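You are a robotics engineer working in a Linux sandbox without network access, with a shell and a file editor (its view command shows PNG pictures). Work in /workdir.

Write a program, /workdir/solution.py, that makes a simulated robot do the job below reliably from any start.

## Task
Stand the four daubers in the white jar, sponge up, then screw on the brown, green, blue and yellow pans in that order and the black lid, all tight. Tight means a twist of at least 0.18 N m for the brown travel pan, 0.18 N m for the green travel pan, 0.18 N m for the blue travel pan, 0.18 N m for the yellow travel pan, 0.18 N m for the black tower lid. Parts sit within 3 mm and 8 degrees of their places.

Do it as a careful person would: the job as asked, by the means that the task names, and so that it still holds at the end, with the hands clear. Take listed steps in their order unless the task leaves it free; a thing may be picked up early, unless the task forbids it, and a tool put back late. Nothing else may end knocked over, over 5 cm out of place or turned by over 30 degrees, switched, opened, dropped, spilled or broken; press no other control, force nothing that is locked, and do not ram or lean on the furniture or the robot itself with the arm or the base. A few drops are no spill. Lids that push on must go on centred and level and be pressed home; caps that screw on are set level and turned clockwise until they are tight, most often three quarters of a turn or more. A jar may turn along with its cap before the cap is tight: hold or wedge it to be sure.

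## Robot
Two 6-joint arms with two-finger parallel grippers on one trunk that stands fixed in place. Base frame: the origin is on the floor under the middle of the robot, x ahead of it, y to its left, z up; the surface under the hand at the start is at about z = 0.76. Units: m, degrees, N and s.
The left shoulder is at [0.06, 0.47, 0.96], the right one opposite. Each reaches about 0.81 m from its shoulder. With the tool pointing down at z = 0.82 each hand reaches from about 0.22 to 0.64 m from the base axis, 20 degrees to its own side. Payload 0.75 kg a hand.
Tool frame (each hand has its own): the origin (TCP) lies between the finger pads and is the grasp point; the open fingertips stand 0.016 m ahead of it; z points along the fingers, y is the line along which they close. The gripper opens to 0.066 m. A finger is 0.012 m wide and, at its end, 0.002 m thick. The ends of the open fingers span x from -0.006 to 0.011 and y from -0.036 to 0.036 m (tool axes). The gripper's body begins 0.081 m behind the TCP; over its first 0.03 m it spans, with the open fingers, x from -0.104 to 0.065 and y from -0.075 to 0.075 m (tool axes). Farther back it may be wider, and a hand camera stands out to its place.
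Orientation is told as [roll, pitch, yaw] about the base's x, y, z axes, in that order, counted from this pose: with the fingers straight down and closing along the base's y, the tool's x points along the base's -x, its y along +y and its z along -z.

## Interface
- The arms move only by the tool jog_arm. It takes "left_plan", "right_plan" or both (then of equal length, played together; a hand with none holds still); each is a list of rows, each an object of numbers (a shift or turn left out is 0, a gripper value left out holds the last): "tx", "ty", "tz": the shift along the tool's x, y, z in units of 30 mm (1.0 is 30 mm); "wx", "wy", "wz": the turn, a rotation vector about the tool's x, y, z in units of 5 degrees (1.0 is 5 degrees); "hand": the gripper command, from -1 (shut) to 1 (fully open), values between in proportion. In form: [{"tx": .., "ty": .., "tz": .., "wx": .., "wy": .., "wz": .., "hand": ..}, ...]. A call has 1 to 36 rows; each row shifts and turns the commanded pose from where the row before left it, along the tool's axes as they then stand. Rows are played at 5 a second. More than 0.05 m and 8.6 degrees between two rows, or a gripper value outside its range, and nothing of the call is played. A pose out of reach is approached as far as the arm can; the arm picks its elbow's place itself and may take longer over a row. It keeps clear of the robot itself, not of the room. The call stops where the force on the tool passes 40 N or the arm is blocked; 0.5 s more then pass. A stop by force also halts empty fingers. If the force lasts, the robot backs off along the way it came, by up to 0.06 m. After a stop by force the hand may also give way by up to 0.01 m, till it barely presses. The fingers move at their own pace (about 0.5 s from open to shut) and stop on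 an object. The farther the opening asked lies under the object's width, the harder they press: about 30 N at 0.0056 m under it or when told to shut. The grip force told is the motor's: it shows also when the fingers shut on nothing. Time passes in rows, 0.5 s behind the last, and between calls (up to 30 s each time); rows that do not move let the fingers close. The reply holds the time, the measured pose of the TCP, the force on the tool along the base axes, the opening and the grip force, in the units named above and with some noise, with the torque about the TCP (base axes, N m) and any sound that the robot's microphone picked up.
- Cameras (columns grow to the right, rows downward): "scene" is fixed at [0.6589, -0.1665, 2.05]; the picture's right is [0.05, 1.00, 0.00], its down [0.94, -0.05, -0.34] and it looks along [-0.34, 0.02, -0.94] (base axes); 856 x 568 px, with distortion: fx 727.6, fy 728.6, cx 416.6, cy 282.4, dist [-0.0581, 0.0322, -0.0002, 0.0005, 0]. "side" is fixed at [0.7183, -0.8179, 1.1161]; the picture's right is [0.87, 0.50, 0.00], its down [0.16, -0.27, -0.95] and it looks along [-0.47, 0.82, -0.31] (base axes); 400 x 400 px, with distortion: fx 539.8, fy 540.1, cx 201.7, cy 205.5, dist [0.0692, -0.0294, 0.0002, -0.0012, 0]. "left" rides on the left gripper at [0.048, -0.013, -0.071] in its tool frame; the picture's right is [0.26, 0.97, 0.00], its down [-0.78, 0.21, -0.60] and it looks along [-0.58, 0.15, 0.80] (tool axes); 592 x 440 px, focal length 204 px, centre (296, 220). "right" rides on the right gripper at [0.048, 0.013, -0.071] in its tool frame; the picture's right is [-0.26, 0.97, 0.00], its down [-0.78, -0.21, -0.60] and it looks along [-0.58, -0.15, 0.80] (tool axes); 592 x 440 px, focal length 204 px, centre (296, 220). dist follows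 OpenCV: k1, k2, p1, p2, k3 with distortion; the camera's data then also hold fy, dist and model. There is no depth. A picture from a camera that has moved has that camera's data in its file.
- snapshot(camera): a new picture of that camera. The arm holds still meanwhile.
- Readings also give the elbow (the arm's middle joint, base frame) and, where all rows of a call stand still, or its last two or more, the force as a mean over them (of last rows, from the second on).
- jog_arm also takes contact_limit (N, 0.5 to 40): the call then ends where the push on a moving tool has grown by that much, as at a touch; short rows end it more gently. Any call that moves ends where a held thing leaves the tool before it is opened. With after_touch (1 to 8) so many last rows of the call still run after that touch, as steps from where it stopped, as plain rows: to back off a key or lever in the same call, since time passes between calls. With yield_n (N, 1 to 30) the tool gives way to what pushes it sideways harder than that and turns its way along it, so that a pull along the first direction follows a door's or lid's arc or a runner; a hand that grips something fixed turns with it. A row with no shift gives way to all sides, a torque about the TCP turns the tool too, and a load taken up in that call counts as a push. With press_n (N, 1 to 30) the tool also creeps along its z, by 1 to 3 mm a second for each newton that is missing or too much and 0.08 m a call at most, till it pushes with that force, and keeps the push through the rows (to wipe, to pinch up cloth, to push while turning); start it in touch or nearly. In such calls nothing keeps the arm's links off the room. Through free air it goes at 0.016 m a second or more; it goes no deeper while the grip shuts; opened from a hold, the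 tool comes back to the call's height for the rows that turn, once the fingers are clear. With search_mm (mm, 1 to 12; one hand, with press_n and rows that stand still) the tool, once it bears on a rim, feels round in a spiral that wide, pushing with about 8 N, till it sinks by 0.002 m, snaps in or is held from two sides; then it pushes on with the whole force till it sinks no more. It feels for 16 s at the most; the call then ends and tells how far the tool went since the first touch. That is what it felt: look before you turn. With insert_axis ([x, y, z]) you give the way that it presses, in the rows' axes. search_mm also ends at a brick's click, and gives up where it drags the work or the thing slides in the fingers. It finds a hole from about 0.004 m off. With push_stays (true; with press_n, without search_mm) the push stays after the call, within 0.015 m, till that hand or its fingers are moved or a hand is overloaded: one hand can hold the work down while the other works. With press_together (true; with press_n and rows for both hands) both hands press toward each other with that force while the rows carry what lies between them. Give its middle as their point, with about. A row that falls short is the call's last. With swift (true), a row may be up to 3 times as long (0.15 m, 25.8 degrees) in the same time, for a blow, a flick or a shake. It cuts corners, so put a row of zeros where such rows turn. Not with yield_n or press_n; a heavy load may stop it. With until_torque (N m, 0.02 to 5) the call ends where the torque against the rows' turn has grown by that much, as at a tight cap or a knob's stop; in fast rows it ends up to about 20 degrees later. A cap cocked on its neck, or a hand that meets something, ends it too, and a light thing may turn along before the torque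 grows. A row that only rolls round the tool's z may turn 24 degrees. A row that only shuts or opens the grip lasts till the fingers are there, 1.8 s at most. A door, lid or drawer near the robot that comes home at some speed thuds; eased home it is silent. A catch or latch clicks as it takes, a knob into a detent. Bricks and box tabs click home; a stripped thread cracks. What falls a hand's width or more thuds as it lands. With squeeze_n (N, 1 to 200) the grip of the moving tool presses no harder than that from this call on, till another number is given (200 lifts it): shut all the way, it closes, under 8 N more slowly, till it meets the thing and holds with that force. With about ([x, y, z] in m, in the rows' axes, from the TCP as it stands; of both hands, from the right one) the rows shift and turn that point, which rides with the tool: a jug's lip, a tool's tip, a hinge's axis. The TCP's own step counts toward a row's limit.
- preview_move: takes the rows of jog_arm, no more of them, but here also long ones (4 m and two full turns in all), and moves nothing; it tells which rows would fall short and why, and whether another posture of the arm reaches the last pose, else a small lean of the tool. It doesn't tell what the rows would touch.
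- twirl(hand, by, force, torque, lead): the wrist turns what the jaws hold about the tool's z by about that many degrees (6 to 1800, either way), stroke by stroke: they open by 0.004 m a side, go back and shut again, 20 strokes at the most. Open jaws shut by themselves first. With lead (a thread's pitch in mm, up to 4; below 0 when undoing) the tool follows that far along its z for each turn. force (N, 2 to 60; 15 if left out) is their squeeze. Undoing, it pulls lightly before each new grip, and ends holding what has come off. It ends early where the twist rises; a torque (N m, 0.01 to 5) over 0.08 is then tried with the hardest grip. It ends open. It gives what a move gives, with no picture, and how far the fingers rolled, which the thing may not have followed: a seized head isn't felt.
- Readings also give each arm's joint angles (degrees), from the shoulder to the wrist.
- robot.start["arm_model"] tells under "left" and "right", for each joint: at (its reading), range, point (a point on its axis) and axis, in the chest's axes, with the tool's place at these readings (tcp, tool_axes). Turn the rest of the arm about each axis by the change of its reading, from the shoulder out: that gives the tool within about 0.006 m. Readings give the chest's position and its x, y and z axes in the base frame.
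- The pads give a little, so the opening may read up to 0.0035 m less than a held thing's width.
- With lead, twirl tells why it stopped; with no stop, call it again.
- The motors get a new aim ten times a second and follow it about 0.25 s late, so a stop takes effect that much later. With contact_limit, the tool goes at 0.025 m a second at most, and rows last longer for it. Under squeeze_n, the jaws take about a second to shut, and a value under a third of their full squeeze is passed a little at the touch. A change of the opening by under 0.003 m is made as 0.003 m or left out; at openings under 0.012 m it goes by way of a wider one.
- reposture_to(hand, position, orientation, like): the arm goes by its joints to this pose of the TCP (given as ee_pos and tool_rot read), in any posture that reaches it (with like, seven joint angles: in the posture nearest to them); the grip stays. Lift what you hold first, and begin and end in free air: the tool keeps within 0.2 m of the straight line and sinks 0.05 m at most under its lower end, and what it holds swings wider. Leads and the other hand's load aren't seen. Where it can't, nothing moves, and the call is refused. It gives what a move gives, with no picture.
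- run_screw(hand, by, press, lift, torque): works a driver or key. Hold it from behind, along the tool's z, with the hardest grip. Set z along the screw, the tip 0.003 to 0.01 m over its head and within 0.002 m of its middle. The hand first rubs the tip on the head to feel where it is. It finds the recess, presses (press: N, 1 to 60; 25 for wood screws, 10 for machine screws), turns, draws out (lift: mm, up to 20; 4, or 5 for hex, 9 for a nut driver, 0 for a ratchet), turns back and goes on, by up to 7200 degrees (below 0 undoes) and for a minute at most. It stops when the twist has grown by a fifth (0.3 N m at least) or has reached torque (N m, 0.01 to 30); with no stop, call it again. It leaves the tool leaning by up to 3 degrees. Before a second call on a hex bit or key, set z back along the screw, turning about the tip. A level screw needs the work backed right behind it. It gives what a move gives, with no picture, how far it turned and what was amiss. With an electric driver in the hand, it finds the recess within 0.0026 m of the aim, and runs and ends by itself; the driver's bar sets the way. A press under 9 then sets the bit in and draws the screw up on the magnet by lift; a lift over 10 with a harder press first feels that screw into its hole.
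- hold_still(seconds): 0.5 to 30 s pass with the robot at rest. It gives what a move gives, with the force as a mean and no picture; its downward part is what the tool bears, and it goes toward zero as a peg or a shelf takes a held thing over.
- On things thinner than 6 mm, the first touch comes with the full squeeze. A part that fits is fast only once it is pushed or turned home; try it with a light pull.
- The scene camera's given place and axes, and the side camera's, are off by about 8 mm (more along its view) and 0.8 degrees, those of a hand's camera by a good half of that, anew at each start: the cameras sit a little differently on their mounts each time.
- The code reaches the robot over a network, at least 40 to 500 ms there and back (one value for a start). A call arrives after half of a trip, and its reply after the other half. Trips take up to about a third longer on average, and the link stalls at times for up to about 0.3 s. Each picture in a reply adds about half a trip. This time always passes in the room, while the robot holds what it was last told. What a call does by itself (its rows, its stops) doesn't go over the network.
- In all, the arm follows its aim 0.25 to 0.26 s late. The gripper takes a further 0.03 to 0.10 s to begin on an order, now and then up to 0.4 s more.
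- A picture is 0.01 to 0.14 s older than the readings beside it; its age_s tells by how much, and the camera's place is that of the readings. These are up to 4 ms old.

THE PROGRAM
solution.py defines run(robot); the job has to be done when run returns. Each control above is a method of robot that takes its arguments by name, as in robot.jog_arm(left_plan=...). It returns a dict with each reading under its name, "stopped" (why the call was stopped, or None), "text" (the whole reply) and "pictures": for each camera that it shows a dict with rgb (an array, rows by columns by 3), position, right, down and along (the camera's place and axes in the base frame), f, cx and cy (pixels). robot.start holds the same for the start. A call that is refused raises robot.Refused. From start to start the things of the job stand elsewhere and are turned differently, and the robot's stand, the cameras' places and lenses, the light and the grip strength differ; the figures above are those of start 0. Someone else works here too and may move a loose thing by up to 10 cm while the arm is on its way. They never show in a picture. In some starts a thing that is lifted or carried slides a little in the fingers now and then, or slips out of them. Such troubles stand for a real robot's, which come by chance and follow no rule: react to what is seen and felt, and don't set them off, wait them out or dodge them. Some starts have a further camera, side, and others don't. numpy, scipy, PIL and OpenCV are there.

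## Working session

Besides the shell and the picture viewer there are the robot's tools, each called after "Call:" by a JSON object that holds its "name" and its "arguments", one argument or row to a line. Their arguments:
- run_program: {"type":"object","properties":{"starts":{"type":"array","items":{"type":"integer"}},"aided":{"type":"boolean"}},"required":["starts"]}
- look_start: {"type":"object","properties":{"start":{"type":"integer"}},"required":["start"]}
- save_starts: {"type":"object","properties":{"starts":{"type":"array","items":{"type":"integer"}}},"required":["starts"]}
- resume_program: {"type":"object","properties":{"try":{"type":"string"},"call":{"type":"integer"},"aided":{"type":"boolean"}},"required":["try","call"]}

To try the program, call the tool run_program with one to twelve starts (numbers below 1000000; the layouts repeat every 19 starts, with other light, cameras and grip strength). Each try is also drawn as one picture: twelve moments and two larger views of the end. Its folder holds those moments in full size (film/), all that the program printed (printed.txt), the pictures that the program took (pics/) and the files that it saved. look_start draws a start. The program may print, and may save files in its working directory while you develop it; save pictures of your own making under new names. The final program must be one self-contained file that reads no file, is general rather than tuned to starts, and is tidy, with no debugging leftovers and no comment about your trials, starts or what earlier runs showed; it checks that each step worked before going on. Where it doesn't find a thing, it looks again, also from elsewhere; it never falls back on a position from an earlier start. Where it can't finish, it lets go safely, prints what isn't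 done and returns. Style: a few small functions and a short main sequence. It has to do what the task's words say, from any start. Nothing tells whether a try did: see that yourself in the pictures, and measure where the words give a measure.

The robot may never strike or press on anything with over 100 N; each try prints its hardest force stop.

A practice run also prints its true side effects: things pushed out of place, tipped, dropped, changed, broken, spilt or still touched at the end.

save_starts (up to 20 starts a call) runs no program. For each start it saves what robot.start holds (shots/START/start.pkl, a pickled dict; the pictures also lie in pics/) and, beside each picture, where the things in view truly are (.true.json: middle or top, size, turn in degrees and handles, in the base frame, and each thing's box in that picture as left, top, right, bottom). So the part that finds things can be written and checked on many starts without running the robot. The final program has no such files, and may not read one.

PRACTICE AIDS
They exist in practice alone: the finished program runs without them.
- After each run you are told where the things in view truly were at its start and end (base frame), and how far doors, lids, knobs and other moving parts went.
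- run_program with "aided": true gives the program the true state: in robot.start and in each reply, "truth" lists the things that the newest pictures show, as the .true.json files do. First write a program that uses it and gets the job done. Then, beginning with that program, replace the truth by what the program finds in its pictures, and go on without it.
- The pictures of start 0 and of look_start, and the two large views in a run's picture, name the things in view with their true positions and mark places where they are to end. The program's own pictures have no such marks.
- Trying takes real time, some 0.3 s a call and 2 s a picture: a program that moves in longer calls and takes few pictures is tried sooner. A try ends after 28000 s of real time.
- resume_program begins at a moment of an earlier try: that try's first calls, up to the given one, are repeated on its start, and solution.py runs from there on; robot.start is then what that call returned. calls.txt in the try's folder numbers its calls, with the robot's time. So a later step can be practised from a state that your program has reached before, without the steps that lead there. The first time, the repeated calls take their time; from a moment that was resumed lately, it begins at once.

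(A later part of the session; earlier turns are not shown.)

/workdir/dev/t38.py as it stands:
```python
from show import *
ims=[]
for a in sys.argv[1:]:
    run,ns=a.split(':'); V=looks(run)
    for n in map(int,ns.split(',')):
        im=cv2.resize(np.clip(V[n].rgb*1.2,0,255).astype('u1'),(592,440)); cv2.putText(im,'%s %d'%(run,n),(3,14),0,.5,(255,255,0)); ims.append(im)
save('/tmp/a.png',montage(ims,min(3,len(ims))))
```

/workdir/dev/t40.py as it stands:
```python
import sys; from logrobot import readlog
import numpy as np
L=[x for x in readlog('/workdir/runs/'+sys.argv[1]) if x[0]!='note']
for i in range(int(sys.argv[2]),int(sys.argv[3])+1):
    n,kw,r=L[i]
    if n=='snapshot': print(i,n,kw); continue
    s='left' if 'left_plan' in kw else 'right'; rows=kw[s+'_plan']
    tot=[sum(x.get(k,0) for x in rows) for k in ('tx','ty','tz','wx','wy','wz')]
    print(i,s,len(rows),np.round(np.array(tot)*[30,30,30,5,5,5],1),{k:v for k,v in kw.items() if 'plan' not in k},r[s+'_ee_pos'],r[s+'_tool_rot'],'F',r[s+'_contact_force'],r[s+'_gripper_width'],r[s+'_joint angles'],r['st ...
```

Call:
{"name": "run_program", "arguments": {
  "starts": [16,13,35,31,24,25,29,19],
  "aided": true
}}

```text
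start 16: the program ran to its end; ended at 1357 s after 747 calls; force stops 0; side effects: none; picture: runs/037_start16/film.png
truly, at the start (base frame, m): white dauber jar middle [0.406, 0.104, 0.783], turned 80.0 degrees; dauber middle [0.376, -0.108, 0.78], turned 97.0 degrees; dauber middle [0.399, -0.194, 0.78], turned 124.0 degrees; dauber middle [0.469, -0.091, 0.78], turned 166.0 degrees; dauber middle [0.323, 0.166, 0.78], turned -112.0 degrees; brown travel pan middle [0.488, -0.205, 0.775], turned 19.0 degrees; green travel pan middle [0.333, 0.09, 0.775], turned 2.0 degrees; blue travel pan middle [0.305, -0.236, 0.775], turned -107.0 degrees; yellow travel pan middle [0.497, 0.164, 0.775], turned -121.0 degrees; black tower lid middle [0.343, -0.05, 0.773], turned -104.0 degrees; grey project board middle [0.388, -0.036, 0.763], turned -88.0 degrees; empty cellophane sleeve middle [0.692, 0.349, 0.76], its own corners [[0.619, 0.374, 0.76], [0.639, 0.292, 0.761], [0.765, 0.323, 0.762], [0.745, 0.406, 0.762]], 100% lying open; fine red paintbrush middle [0.624, 0.009, 0.768], turned -33.0 degrees; blue card offcut middle [0.615, 0.52, 0.76], turned 14.0 degrees; ochre pastel lid middle [0.801, 0.277, 0.772], turned -4.0 degrees; ochre pastel pan middle [0.801, 0.277, 0.767], turned -4.0 degrees
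truly, at the end (base frame, m): white dauber jar middle [0.317, -0.108, 0.783], turned -61.0 degrees; dauber middle [0.332, -0.113, 0.784], turned 55.0 degrees; dauber middle [0.312, -0.121, 0.784], turned 65.0 degrees; dauber middle [0.323, -0.095, 0.784], turned 83.0 degrees; dauber middle [0.303, -0.104, 0.784], turned -132.0 degrees; brown travel pan middle [0.317, -0.108, 0.805], turned 165.0 degrees; green travel pan middle [0.317, -0.108, 0.819], turned 175.0 degrees; blue travel pan middle [0.317, -0.108, 0.833], turned 107.0 degrees; yellow travel pan middle [0.317, -0.108, 0.847], turned 30.0 degrees; black tower lid middle [0.317, -0.108, 0.858], turned -68.0 degrees
The daubers are in the jar, and the pans and the lid are on and tight.

start 13: the program ran to its end; ended at 1636 s after 933 calls; force stops 0; side effects: none; picture: runs/037_start13/film.png
truly, at the start (base frame, m): white dauber jar middle [0.405, 0.1, 0.783], turned -118.0 degrees; dauber middle [0.504, -0.03, 0.78], turned -95.0 degrees; dauber middle [0.451, -0.175, 0.78], turned -73.0 degrees; dauber middle [0.342, -0.372, 0.78], turned 81.0 degrees; dauber middle [0.532, -0.222, 0.78], turned 66.0 degrees; brown travel pan middle [0.391, -0.135, 0.775], turned -111.0 degrees; green travel pan middle [0.498, 0.115, 0.775], turned -149.0 degrees; blue travel pan middle [0.552, -0.341, 0.775], turned -118.0 degrees; yellow travel pan middle [0.4, -0.02, 0.775], turned -154.0 degrees; black tower lid middle [0.537, -0.094, 0.773], turned 74.0 degrees; grey project board middle [0.439, -0.126, 0.763], turned -90.0 degrees
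truly, at the end (base frame, m): white dauber jar middle [0.369, -0.058, 0.783], turned -106.0 degrees; dauber middle [0.356, -0.065, 0.784], turned -97.0 degrees; dauber middle [0.383, -0.052, 0.784], turned -39.0 degrees; dauber middle [0.376, -0.069, 0.784], turned 75.0 degrees; dauber middle [0.36, -0.045, 0.784], turned 30.0 degrees; brown travel pan middle [0.369, -0.058, 0.805], turned -106.0 degrees; green travel pan middle [0.369, -0.058, 0.819], turned 86.0 degrees; blue travel pan middle [0.369, -0.058, 0.833], turned 154.0 degrees; yellow travel pan middle [0.369, -0.058, 0.847], turned 76.0 degrees; black tower lid middle [0.369, -0.058, 0.858], turned -71.0 degrees
Trouble: the dauber is not where it was
Trouble: the brown does not go onto the neck
The daubers are in the jar, and the pans and the lid are on and tight.

start 35: the program ran to its end; ended at 1200 s after 690 calls; force stops 0; side effects: none; picture: runs/037_start35/film.png
truly, at the start (base frame, m): white dauber jar middle [0.406, 0.104, 0.783], turned 80.0 degrees; dauber middle [0.376, -0.108, 0.78], turned 97.0 degrees; dauber middle [0.399, -0.194, 0.78], turned 124.0 degrees; dauber middle [0.469, -0.091, 0.78], turned 166.0 degrees; dauber middle [0.323, 0.166, 0.78], turned -112.0 degrees; brown travel pan middle [0.488, -0.205, 0.775], turned 19.0 degrees; green travel pan middle [0.333, 0.09, 0.775], turned 2.0 degrees; blue travel pan middle [0.305, -0.236, 0.775], turned -107.0 degrees; yellow travel pan middle [0.497, 0.164, 0.775], turned -121.0 degrees; black tower lid middle [0.343, -0.05, 0.773], turned -104.0 degrees; grey project board middle [0.388, -0.036, 0.763], turned -88.0 degrees; fine red paintbrush middle [0.624, 0.009, 0.768], turned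 -33.0 degrees
truly, at the end (base frame, m): white dauber jar middle [0.318, -0.109, 0.783], turned -43.0 degrees; dauber middle [0.333, -0.108, 0.784], turned 87.0 degrees; dauber middle [0.317, -0.123, 0.784], turned 64.0 degrees; dauber middle [0.316, -0.095, 0.784], turned 25.0 degrees; dauber middle [0.304, -0.112, 0.784], turned 148.0 degrees; brown travel pan middle [0.318, -0.109, 0.805], turned 172.0 degrees; green travel pan middle [0.318, -0.109, 0.819], turned -178.0 degrees; blue travel pan middle [0.318, -0.109, 0.833], turned 107.0 degrees; yellow travel pan middle [0.318, -0.109, 0.847], turned 31.0 degrees; black tower lid middle [0.318, -0.109, 0.858], turned -72.0 degrees
The daubers are in the jar, and the pans and the lid are on and tight.

start 31: the program ran to its end; ended at 1451 s after 849 calls; force stops 0; side effects: none; picture: runs/037_start31/film.png
truly, at the start (base frame, m): white dauber jar middle [0.471, 0.096, 0.782], turned 58.0 degrees; dauber middle [0.348, 0.094, 0.78], turned -47.0 degrees; dauber middle [0.285, -0.199, 0.78], turned 2.0 degrees; dauber middle [0.453, -0.279, 0.78], turned 166.0 degrees; dauber middle [0.326, -0.141, 0.78], turned -111.0 degrees; brown travel pan middle [0.464, -0.18, 0.775], turned 47.0 degrees; green travel pan middle [0.33, 0.168, 0.775], turned 14.0 degrees; blue travel pan middle [0.263, -0.315, 0.774], turned 127.0 degrees; yellow travel pan middle [0.288, 0.032, 0.775], turned -70.0 degrees; black tower lid middle [0.456, 0.009, 0.773], turned -180.0 degrees; grey project board middle [0.355, -0.05, 0.763], turned -90.0 degrees; empty cellophane sleeve middle [0.642, 0.299, 0.76], its own corners [[0.569, 0.324, 0.76], [0.589, 0.242, 0.761], [0.715, 0.274,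 0.762], [0.695, 0.356, 0.762]], 100% lying open; blue card offcut middle [0.565, 0.47, 0.76], turned 14.0 degrees; fine red paintbrush middle [0.574, -0.041, 0.768], turned -33.0 degrees; ochre pastel lid middle [0.751, 0.227, 0.772], turned -4.0 degrees; ochre pastel pan middle [0.751, 0.227, 0.767], turned -4.0 degrees
truly, at the end (base frame, m): white dauber jar middle [0.349, -0.042, 0.783], turned -39.0 degrees; dauber middle [0.334, -0.045, 0.784], turned -163.0 degrees; dauber middle [0.348, -0.027, 0.784], turned -20.0 degrees; dauber middle [0.35, -0.057, 0.784], turned 138.0 degrees; dauber middle [0.364, -0.039, 0.784], turned -146.0 degrees; brown travel pan middle [0.349, -0.042, 0.805], turned -134.0 degrees; green travel pan middle [0.349, -0.042, 0.819], turned 79.0 degrees; blue travel pan middle [0.349, -0.042, 0.833], turned -26.0 degrees; yellow travel pan middle [0.349, -0.042, 0.847], turned 177.0 degrees; black tower lid middle [0.349, -0.042, 0.858], turned 40.0 degrees; blue card offcut middle [0.565, 0.47, 0.76], turned 14.0 degrees; navy card middle [0.59, -0.47, 0.76], turned -4.0 degrees
Trouble: the dauber is not where it was
The daubers are in the jar, and the pans and the lid are on and tight.

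start 24: the program ran to its end; ended at 1321 s after 651 calls; force stops 0; side effects: tower yellow on the floor; picture: runs/037_start24/film.png
truly, at the start (base frame, m): white dauber jar middle [0.314, -0.07, 0.783], turned 158.0 degrees; dauber middle [0.338, -0.216, 0.78], turned 93.0 degrees; dauber middle [0.421, 0.176, 0.78], turned 102.0 degrees; dauber middle [0.277, -0.269, 0.78], turned 160.0 degrees; dauber middle [0.51, -0.248, 0.767], turned 90.0 degrees; brown travel pan middle [0.471, -0.316, 0.775], turned -121.0 degrees; green travel pan middle [0.437, -0.043, 0.775], turned -31.0 degrees; blue travel pan middle [0.423, -0.182, 0.775], turned -112.0 degrees; yellow travel pan middle [0.301, 0.112, 0.775], turned -48.0 degrees; black tower lid middle [0.335, -0.311, 0.773], turned 113.0 degrees; grey project board middle [0.386, -0.065, 0.763], turned -92.0 degrees; fine red paintbrush middle [0.624, -0.091, 0.768], turned -33.0 degrees
truly, at the end (base frame, m): white dauber jar middle [0.318, -0.065, 0.783], turned 112.0 degrees; dauber middle [0.33, -0.069, 0.784], turned 37.0 degrees; dauber middle [0.305, -0.061, 0.784], turned 130.0 degrees; dauber middle [0.326, -0.052, 0.784], turned 132.0 degrees; dauber middle [0.315, -0.08, 0.784], turned 68.0 degrees; brown travel pan middle [0.318, -0.065, 0.805], turned 52.0 degrees; green travel pan middle [0.318, -0.065, 0.819], turned -171.0 degrees; blue travel pan middle [0.318, -0.065, 0.833], turned 133.0 degrees; yellow travel pan middle [0.323, 0.162, 0.009], turned 121.0 degrees; black tower lid middle [0.335, -0.311, 0.773], turned 113.0 degrees
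Trouble: the yellow has slipped in the fingers
   SOUND 576 heard: thud, thud
Trouble: no loose yellow was found
Trouble: no loose yellow was found
Trouble: no loose yellow was found
Not done: 0 daubers are not in the jar; not on and tight: yellow, lid.

start 25: the program ran to its end; ended at 1926 s after 945 calls; force stops 0; side effects: none; picture: runs/037_start25/film.png
truly, at the start (base frame, m): white dauber jar middle [0.381, -0.093, 0.783], turned -44.0 degrees; dauber middle [0.222, -0.106, 0.767], turned 95.0 degrees; dauber middle [0.341, 0.098, 0.78], turned -112.0 degrees; dauber middle [0.426, 0.194, 0.78], turned -17.0 degrees; dauber middle [0.426, 0.062, 0.78], turned 127.0 degrees; brown travel pan middle [0.457, -0.272, 0.775], turned -97.0 degrees; green travel pan middle [0.364, 0.162, 0.775], turned 65.0 degrees; blue travel pan middle [0.464, -0.15, 0.775], turned 81.0 degrees; yellow travel pan middle [0.27, -0.04, 0.775], turned 58.0 degrees; black tower lid middle [0.354, -0.305, 0.771], turned 77.0 degrees; grey project board middle [0.352, -0.035, 0.763], turned -89.0 degrees; fine red paintbrush middle [0.574, -0.041, 0.768], turned -33.0 degrees; empty cellophane sleeve middle [0.642, 0.299, 0.76], its own corners [[0.569, 0.324, 0.76], [0.589, 0.242, 0.761], [0.715, 0.274, 0.762], [0.695, 0.356, 0.762]], 100% lying open
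truly, at the end (base frame, m): white dauber jar middle [0.356, -0.091, 0.783], turned -77.0 degrees; dauber middle [0.362, -0.078, 0.784], turned -172.0 degrees; dauber middle [0.345, -0.083, 0.784], turned 105.0 degrees; dauber middle [0.348, -0.103, 0.784], turned -157.0 degrees; dauber middle [0.368, -0.101, 0.784], turned 68.0 degrees; brown travel pan middle [0.356, -0.091, 0.805], turned 85.0 degrees; green travel pan middle [0.356, -0.091, 0.819], turned 171.0 degrees; blue travel pan middle [0.356, -0.091, 0.833], turned -94.0 degrees; yellow travel pan middle [0.356, -0.091, 0.847], turned -84.0 degrees; black tower lid middle [0.356, -0.091, 0.858], turned -83.0 degrees; blue card offcut middle [0.565, 0.47, 0.76], turned 14.0 degrees
Trouble: the dauber is not where it was
Trouble: the brown has slipped in the fingers
The daubers are in the jar, and the pans and the lid are on and tight.

start 29: the program ran to its end; ended at 1289 s after 719 calls; force stops 0; side effects: none; picture: runs/037_start29/film.png
truly, at the start (base frame, m): white dauber jar middle [0.457, -0.041, 0.783], turned -2.0 degrees; dauber middle [0.479, 0.129, 0.78], turned 143.0 degrees; dauber middle [0.477, -0.19, 0.78], turned 145.0 degrees; dauber middle [0.378, -0.093, 0.78], turned -12.0 degrees; dauber middle [0.298, -0.161, 0.78], turned -133.0 degrees; brown travel pan middle [0.464, -0.276, 0.775], turned 68.0 degrees; green travel pan middle [0.293, 0.088, 0.775], turned -156.0 degrees; blue travel pan middle [0.298, -0.255, 0.775], turned 101.0 degrees; yellow travel pan middle [0.472, 0.074, 0.775], turned 88.0 degrees; black tower lid middle [0.375, -0.161, 0.773], turned 102.0 degrees; grey project board middle [0.375, -0.043, 0.763], turned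 -89.0 degrees; fine red paintbrush middle [0.624, -0.091, 0.768], turned -33.0 degrees; empty cellophane sleeve middle [0.692, 0.249, 0.76], its own corners [[0.619, 0.274, 0.76], [0.639, 0.192, 0.761], [0.765, 0.224, 0.762], [0.745, 0.306, 0.762]], 100% lying open
truly, at the end (base frame, m): white dauber jar middle [0.317, -0.05, 0.783], turned -101.0 degrees; dauber middle [0.31, -0.037, 0.784], turned 41.0 degrees; dauber middle [0.307, -0.057, 0.784], turned 31.0 degrees; dauber middle [0.329, -0.043, 0.784], turned -112.0 degrees; dauber middle [0.324, -0.063, 0.784], turned 111.0 degrees; brown travel pan middle [0.317, -0.05, 0.805], turned -155.0 degrees; green travel pan middle [0.317, -0.05, 0.819], turned 125.0 degrees; blue travel pan middle [0.317, -0.05, 0.833], turned -63.0 degrees; yellow travel pan middle [0.317, -0.05, 0.847], turned 143.0 degrees; black tower lid middle [0.317, -0.05, 0.858], turned -23.0 degrees
Trouble: the dauber is not where it was
The daubers are in the jar, and the pans and the lid are on and tight.

start 19: the program ran to its end; ended at 1161 s after 683 calls; force stops 0; side effects: none; picture: runs/037_start19/film.png
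truly, at the start (base frame, m): white dauber jar middle [0.312, -0.082, 0.783], turned -116.0 degrees; dauber middle [0.27, -0.209, 0.78], turned -97.0 degrees; dauber middle [0.473, 0.045, 0.774], turned -143.0 degrees; dauber middle [0.367, -0.216, 0.78], turned -169.0 degrees; dauber middle [0.307, 0.074, 0.78], turned -167.0 degrees; brown travel pan middle [0.419, -0.317, 0.775], turned -124.0 degrees; green travel pan middle [0.435, -0.154, 0.775], turned -65.0 degrees; blue travel pan middle [0.267, -0.309, 0.775], turned -112.0 degrees; yellow travel pan middle [0.273, 0.015, 0.775], turned 79.0 degrees; black tower lid middle [0.337, -0.422, 0.773], turned -137.0 degrees; grey project board middle [0.353, -0.159, 0.763], turned -89.0 degrees; fine red paintbrush middle [0.574, -0.141, 0.768], turned -33.0 degrees; glass craft mat middle [0.69, -0.133, 0.762], turned -90.0 degrees; landscape card middle [0.698, -0.188, 0.767], turned -136.0 degrees; cloud stencil pack middle [0.672, -0.374, 0.764], turned -81.0 degrees; red rubber stamp strip middle [0.677, -0.394, 0.762], turned -99.0 degrees
truly, at the end (base frame, m): white dauber jar middle [0.315, -0.075, 0.783], turned 162.0 degrees; dauber middle [0.323, -0.088, 0.784], turned 176.0 degrees; dauber middle [0.311, -0.061, 0.784], turned 92.0 degrees; dauber middle [0.329, -0.07, 0.784], turned 124.0 degrees; dauber middle [0.303, -0.083, 0.784], turned -4.0 degrees; brown travel pan middle [0.315, -0.075, 0.805], turned 42.0 degrees; green travel pan middle [0.315, -0.075, 0.819], turned 113.0 degrees; blue travel pan middle [0.315, -0.075, 0.833], turned 105.0 degrees; yellow travel pan middle [0.315, -0.075, 0.847], turned -78.0 degrees; black tower lid middle [0.315, -0.075, 0.858], turned 58.0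 degrees; grey project board middle [0.353, -0.158, 0.763], turned -89.0 degrees; blue card offcut middle [0.565, 0.37, 0.76], turned 14.0 degrees
Trouble: the dauber is not where it was
The daubers are in the jar, and the pans and the lid are on and tight.
```

```bash
cd /workdir/dev; grep -B14 -A6 "TROUBLE the yellow has" ../runs/037_start24/dbg.txt | cut -c1-170; echo; grep -B8 -A6 "TROUBLE the brown has" ../runs/037_start25/dbg.txt | cut -c1-170; echo;  grep -E "SEAT|gap|TROUBLE" ../runs/037_start13/dbg.txt | cut -c1-170; cat ../runs/037*/dbg.txt | grep -c crept
```

```text
== step 4 3 call 526 pic 78
move yellow left Grip(along=0.0095, opening=0.066, lean=0) 320 to [-75.  90.   0.]
   crept [ 0.6 -0.5 -0.1]
   seen yellow [-90.9 173.9   0. ] tilt [ 0. -0.] moved [ 0.2 -0.4  0. ]
   grip 0.0519 33.3 [0.2 0.3 1.3]
   crept [ 0.5 -0.4  0.2]
   load 80 [ 3.  -0.  23.4] tilt [0.2 0.7] was [ 3.2 -0.  22.8] tilt [-0.1  0.1] q 1.00
   crept [-0.2 -0.3 -0.9]
   look 81 [1.4 0.3 1.3]
   seen yellow [-73.5  90.   -0. ] tilt [0. 0.] moved [ 1.5 -0.  -0. ]
   move 1.2 [-1.2  0.1 -1.6] [-0.1  0.4 -1.6] [-1.2  0.6 -3.9] [ 1.  -0.6 -1.2] 0.2
   move 1.0 [-1.4 -1.4  0. ] [ 2.3 -0.6  1.5] [-1.4  0.   1.4] [ 1.4 -0.8  3.5] [-0.9  0.9 -0.9] [ 2.5 -0.4 -0.3] [-1.3  0.4 -0.3] [-1.   0.3 -0.1] 0.2
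   grip 0.0519 33.0 [0.3 0.4 1.6]
   load 82 [ 3.   0.4 32.9] tilt [-0.1 -0.8] was [ 3.3  0.  23.1] tilt [-0.1 -0.1] q 0.98
TROUBLE the yellow has slipped in the fingers at call 575 pic 82
   crept [ 1.1 -1.  -0.1]
survey blu[-68  -2] lid[ -43 -248]
== step 4 3 call 603 pic 90
TROUBLE no loose yellow was found at call 603 pic 90
   crept [0.5 0.5 0. ]
survey blu[-68  -3] lid[ -42 -248]

   load 63 [-0.   1.2 23.4] tilt [  8.4 -11.3] was [-0.4  1.2 23.6] tilt [  9.2 -10.8] q 0.59
   still jar q 0.13 colour 0.17 [ 1.1  0.7 -0. ]
   load 65 [-0.2  1.1 23.4] tilt [  8.8 -10.3] was [-0.   1.2 23.4] tilt [  8.4 -11.3] q 0.61
   (no grid)
 5:0.08/0.05 10:0.12/-0.06 15:0.09/0.00 20:0.09/-0.01 25:0.17/-0.09 30:0.11/-0.08 35:0.15/-0.06 40:0.13/-0.06 45:0.14/-0.09 50:0.14/-0.13 55:0.11/-0.09
   load 67 [-0.3  1.  23.7] tilt [ 9.1 -9.2] was [-0.2  1.1 23.4] tilt [  8.8 -10.3] q 0.61
 5:0.09/-0.02 10:0.12/-0.02 15:0.22/-0.15 18:0.15/-0.13 23:0.20/-0.15 26:0.24/-0.16 29:0.24/-0.16 32:0.25/-0.22 35:0.28/-0.23 38:0.28/-0.21 41:0.24/-0.22 44:0.39/-0.29 45
   load 68 [ 4.3  0.5 24.2] tilt [-4.5 -4.6] was [-0.3  1.  23.7] tilt [ 9.1 -9.2] q 0.94
TROUBLE the brown has slipped in the fingers at call 477 pic 68
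   load 69 [ 3.9  0.9 24.9] tilt [-3.7 -5.7] was [-0.3  1.  23.7] tilt [ 9.1 -9.2] q 0.78
survey bro[ 18 -31] gre[ 17 196] blu[ 109 -118] yel[-82  -3] lid[  -6 -270]t10
== step 4 0 call 518 pic 78
   seen brown [ 19.2 -30.9  29.2] tilt [-0. -0.] moved [ 0.9 -0.2 -0. ]
   grip 0.0525 33.1 [0.6 0.2 0.2]
   crept [0.6 0.2 0.2]

TROUBLE the dauber is not where it was at call 156 pic 27
   SEAT brown [ 0.4 -0.2  9.2] [2.4 2.  4.6] [3.3 3.2 4.9] az 51
   gap 4.1 [-70.6  63.2  33.3] tilt [ 0.1 -0.6]
   SEAT brown [-0.7  0.2  9.1] [1.4 1.9 5. ] [2.2 2.9 4.8] az 51
   gap 4.4 [-70.9  63.9  33.6] tilt [ 0.  -0.8]
   SEAT brown [ 0.4 -0.3  8.2] [0.  0.9 5. ] [2.5 3.6 5.3] az 51
   gap 4.6 [-70.5  65.   33.7] tilt [-0.4 -1.1]
   SEAT brown [0.3 0.7 7.5] [1.1 1.4 5.1] [3.  2.8 5.1] az 51
   gap 4.3 [-69.4  64.9  33.5] tilt [-0.2 -0.6]
   SEAT brown [-0.  -0.2  6.7] [-0.7 -0.1  4.8] [2.6 3.9 5.1] az 51
   gap 4.6 [-67.7  68.   33.8] tilt [-0.4 -1.4]
TROUBLE the brown does not go onto the neck at call 384 pic 68
   SEAT brown [-0.5 -0.4  6.8] [-0.8 -0.   4.1] [1.3 2.5 1.4] az 51
   gap 0.9 [-68.5  67.3  30.1] tilt [ 0.3 -0.5]
   gap -0.1 [-64.7  67.7  29.1] tilt [-0.9 -0.3]
   SEAT green [-0.1 -0.7  7.3] [0.4 0.3 2. ] [2.5 3.  2.2] az 51
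   gap 2.2 [-67.1  67.9  45.4] tilt [-0.7 -0.9]
   gap 0.5 [-63.9  66.7  43.7] tilt [-2.  -1.3]
   SEAT blue [ 0.1 -0.   7.3] [-0.5 -0.6  2.9] [3.6 3.9 2.2] az 51
   gap 2.3 [-67.4  68.6  59.5] tilt [ 0.2 -0.4]
   gap 0.4 [-67.2  68.3  57.6] tilt [-1.9 -0.7]
   SEAT yellow [0.5 0.2 9.1] [-0.8 -0.8  2.1] [3.1 3.6 1.9] az 51
   gap 2.0 [-68.8  68.   73.2] tilt [-0.3 -0.8]
   gap 0.2 [-67.5  66.5  71.4] tilt [-0.8 -0.3]
   SEAT lid [0.1 0.7 7.3] [-1.2 -1.2  3.4] [3.  3.6 2.7] az 51
   gap 2.5 [-68.5  67.6  87.7] tilt [-0.1 -0.5]
   gap 0.3 [-66.   66.5  85.4] tilt [-2.5  0.9]
93
```

```bash
cd /workdir/dev; python t40.py 037_start24 560 580 | cut -c1-260
```

```text
560 right 7 [ 0.6 -0.  14.5  0.   0.1 -0. ] {} [0.3161, 0.0318, 0.7936] [-1.0, -0.8, 46.8] F [-1.1, -3.4, -0.2] 0.066 [63.4, 53.8, 0.0, 54.8, -1.2, 71.0, 16.9] None []
561 right 6 [ 0.   0.2  6.8  0.  -0.   0. ] {} [0.3142, 0.0322, 0.7855] [-0.9, -0.8, 46.8] F [-0.8, -2.0, 0.3] 0.066 [63.5, 54.4, 0.0, 55.2, -1.2, 69.9, 17.1] None []
562 right 4 [-0.4 -0.5 -0.1  0.3 -0.3 -0.2] {} [0.3169, 0.0342, 0.787] [-1.1, -1.7, 47.0] F [2.6, 3.2, 0.4] 0.066 [63.5, 54.4, 0.0, 55.0, -1.6, 69.3, 17.1] None []
563 right 4 [ 0.8 -0.2 -0.9  0.1  0.3 -0. ] {} [0.3151, 0.0313, 0.7869] [-1.3, -0.8, 46.9] F [-0.7, -1.7, -0.5] 0.066 [63.5, 54.4, 0.0, 55.0, -1.5, 70.3, 17.1] None []
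564 right 4 [-0.5 -0.   0.   0.  -0.2  0. ] {} [0.3163, 0.0338, 0.789] [-1.1, -1.2, 46.9] F [-0.1, -0.1, 0.5] 0.066 [63.5, 54.4, 0.0, 54.6, -1.5, 70.2, 17.1] None []
565 right 6 [ 0.7 -0.3  2.2 -0.2  0.3  0.2] {} [0.3161, 0.0311, 0.7846] [-1.2, -0.8, 46.8] F [-0.8, -1.9, -0.1] 0.066 [63.4, 54.6, 0.0, 55.2, -1.4, 69.9, 17.1] None []
566 right 4 [-0.3  0.3  0.5 -0.1 -0.2 -0. ] {} [0.3173, 0.0342, 0.7852] [-0.9, -1.6, 46.8] F [3.2, 5.3, -0.9] 0.066 [63.4, 54.6, 0.0, 55.0, -1.4, 69.2, 17.1] None []
567 right 4 [ 0.9 -0.1 -0.3  0.1  0.3  0. ] {} [0.3156, 0.0312, 0.7852] [-1.1, -0.6, 46.7] F [-3.6, -5.8, -0.1] 0.066 [63.4, 54.5, 0.0, 55.1, -1.3, 70.2, 17.1] None []
568 right 4 [-0.5  0.1 -0.  -0.  -0.1  0. ] {} [0.3157, 0.0314, 0.7854] [-1.1, -0.7, 46.7] F [-2.2, -4.7, 0.8] 0.066 [63.4, 54.5, 0.0, 55.0, -1.3, 70.2, 17.1] None []
569 right 4 [-0.4  0.1 -0.1 -0.  -0.1  0. ] {} [0.3164, 0.0327, 0.787] [-1.0, -0.9, 46.7] F [-0.3, -0.3, 0.9] 0.066 [63.4, 54.6, 0.0, 54.7, -1.3, 70.2, 17.1] None []
570 right 3 [0 0 0 0 0 0] {'squeeze_n': 200} [0.3165, 0.0323, 0.7871] [-1.1, -1.0, 46.8] F [-2.4, -3.9, -1.5] 0.0519 [63.4, 54.5, 0.0, 54.9, -1.4, 70.1, 17.1] None []
571 right 7 [ -0.8  -0.3 -21.    0.    0.    0. ] {} [0.3164, 0.0323, 0.8039] [-1.1, -1.0, 46.7] F [0.4, 1.2, -1.2] 0.0519 [63.4, 53.0, 0.0, 54.2, -1.4, 72.2, 17.1] None []
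572 right 8 [ -2.1  -0.7 -69.3   0.   -0.    0.1] {} [0.3164, 0.0334, 0.8708] [-1.1, -0.9, 46.6] F [1.3, 3.8, -0.5] 0.0519 [63.5, 49.1, 0.0, 48.8, -1.3, 81.6, 17.1] None []
573 right 29 [  52.6   63.9  -30.    -0.2   -0.6 -161.1] {} [0.2769, -0.0852, 0.9047] [0.4, 1.6, -152.4] F [0.9, -0.6, -1.9] 0.0467 [61.1, 20.6, 0.0, 92.1, -1.4, 66.2, -145.9] None []Traceback (most recent call last):
  File "/workdir/dev/t40.py", line 7, in <module>
    s='left' if 'left_plan' in kw else 'right'; rows=kw[s+'_plan']
                                                     ~~^^^^^^^^^^^
KeyError: 'right_plan'
```

```bash
cd /workdir/dev; sed -i "s/    if n=='snapshot': print(i,n,kw); continue/    if n!='jog_arm': print(i,n,kw); continue/" t40.py; grep -B30 "TROUBLE the brown has" ../runs/037_start25/dbg.txt | grep -v crept | head -24 | cut -c1-170; for f in ../runs/03[2457]_*/dbg.txt; do grep -H "^   grip 0.05[3-9]" $f | awk '$3>0.0536' | cut -c9-90; done; python t38.py 037_start25:56,57,58,59,60,61
```

```text
   load 51 [ 0.7  1.2 21.6] tilt [  6.8 -10.9] was [ 1.1  1.2 21.6] tilt [  4.2 -10.7] q 1.00
   gap 3.2 [ 32.9 -56.5  32.4] tilt [1.4 0.2]
   load 52 [ 0.7  1.4 21.1] tilt [  7.  -11.5] was [ 0.7  1.2 21.6] tilt [  6.8 -10.9] q 0.98
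   load 53 [ 0.8  1.4 21.1] tilt [  7.  -11.5] was [ 0.7  1.4 21.1] tilt [  7.  -11.5] q 0.98
   seen jar [ 31.3 -57.2  -0. ] tilt [ 0.1 -0. ] moved [2.7 2.1 0. ]
   load 54 [ 0.8  1.3 21.4] tilt [  6.9 -11.1] was [ 0.8  1.4 21.1] tilt [  7.  -11.5] q 0.96
   load 55 [ 0.7  1.3 21.5] tilt [  6.9 -11. ] was [ 0.8  1.3 21.4] tilt [  6.9 -11.1] q 1.00
   SEAT brown [ 0.2 -0.7  8. ] [2.5 0.2 3.7] [4.9 3.5 3.1] az 46
   load 56 [ 0.4  1.3 21.2] tilt [  9.5 -11.3] was [ 0.7  1.3 21.5] tilt [  6.9 -11. ] q 1.00
   gap 3.5 [ 35.8 -54.2  32.7] tilt [1.7 0.4]
   load 57 [ 0.4  1.4 20.9] tilt [  9.7 -11.6] was [ 0.4  1.3 21.2] tilt [  9.5 -11.3] q 1.00
   load 58 [ 0.5  1.4 20.9] tilt [  9.6 -11.5] was [ 0.4  1.4 20.9] tilt [  9.7 -11.6] q 1.00
   seen jar [ 33.8 -53.9  -0. ] tilt [0.1 0. ] moved [2.5 3.3 0. ]
   load 59 [ 0.5  1.3 21.1] tilt [  9.8 -11.5] was [ 0.5  1.4 20.9] tilt [  9.6 -11.5] q 0.97
   load 60 [ 0.4  1.5 21.2] tilt [  9.8 -11.7] was [ 0.5  1.3 21.1] tilt [  9.8 -11.5] q 1.00
   SEAT brown [-0.   0.   7.6] [ 0.3 -0.6  3.6] [2.1 1.3 1.3] az 46
   load 61 [ 0.3  1.4 21.2] tilt [ 10.7 -11.6] was [ 0.4  1.5 21.2] tilt [  9.8 -11.7] q 1.00
   gap 1.6 [ 36.1 -52.3  30.8] tilt [0.6 0.2]
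   load 62 [-0.4  1.2 23.6] tilt [  9.2 -10.8] was [ 0.3  1.4 21.2] tilt [ 10.7 -11.6] q 0.58
   gap 7.8 [ 43.1 -52.7  34.8] tilt [-19.6 -10.1]
   load 63 [-0.   1.2 23.4] tilt [  8.4 -11.3] was [-0.4  1.2 23.6] tilt [  9.2 -10.8] q 0.59
   still jar q 0.13 colour 0.17 [ 1.1  0.7 -0. ]
   load 65 [-0.2  1.1 23.4] tilt [  8.8 -10.3] was [-0.   1.2 23.4] tilt [  8.4 -11.3] q 0.61
   (no grid)
032_start5/dbg.txt:   grip 0.0539 30.7 [ 0.4 -0.1 -0.2]
034_start6/dbg.txt:   grip 0.0538 32.9 [-0.   0.3  0.4]
037_start24/dbg.txt:   grip 0.0539 33.0 [0.7 0.  0.3]
037_start25/dbg.txt:   grip 0.0545 33.0 [-0.  -0.4 -1.3]
```

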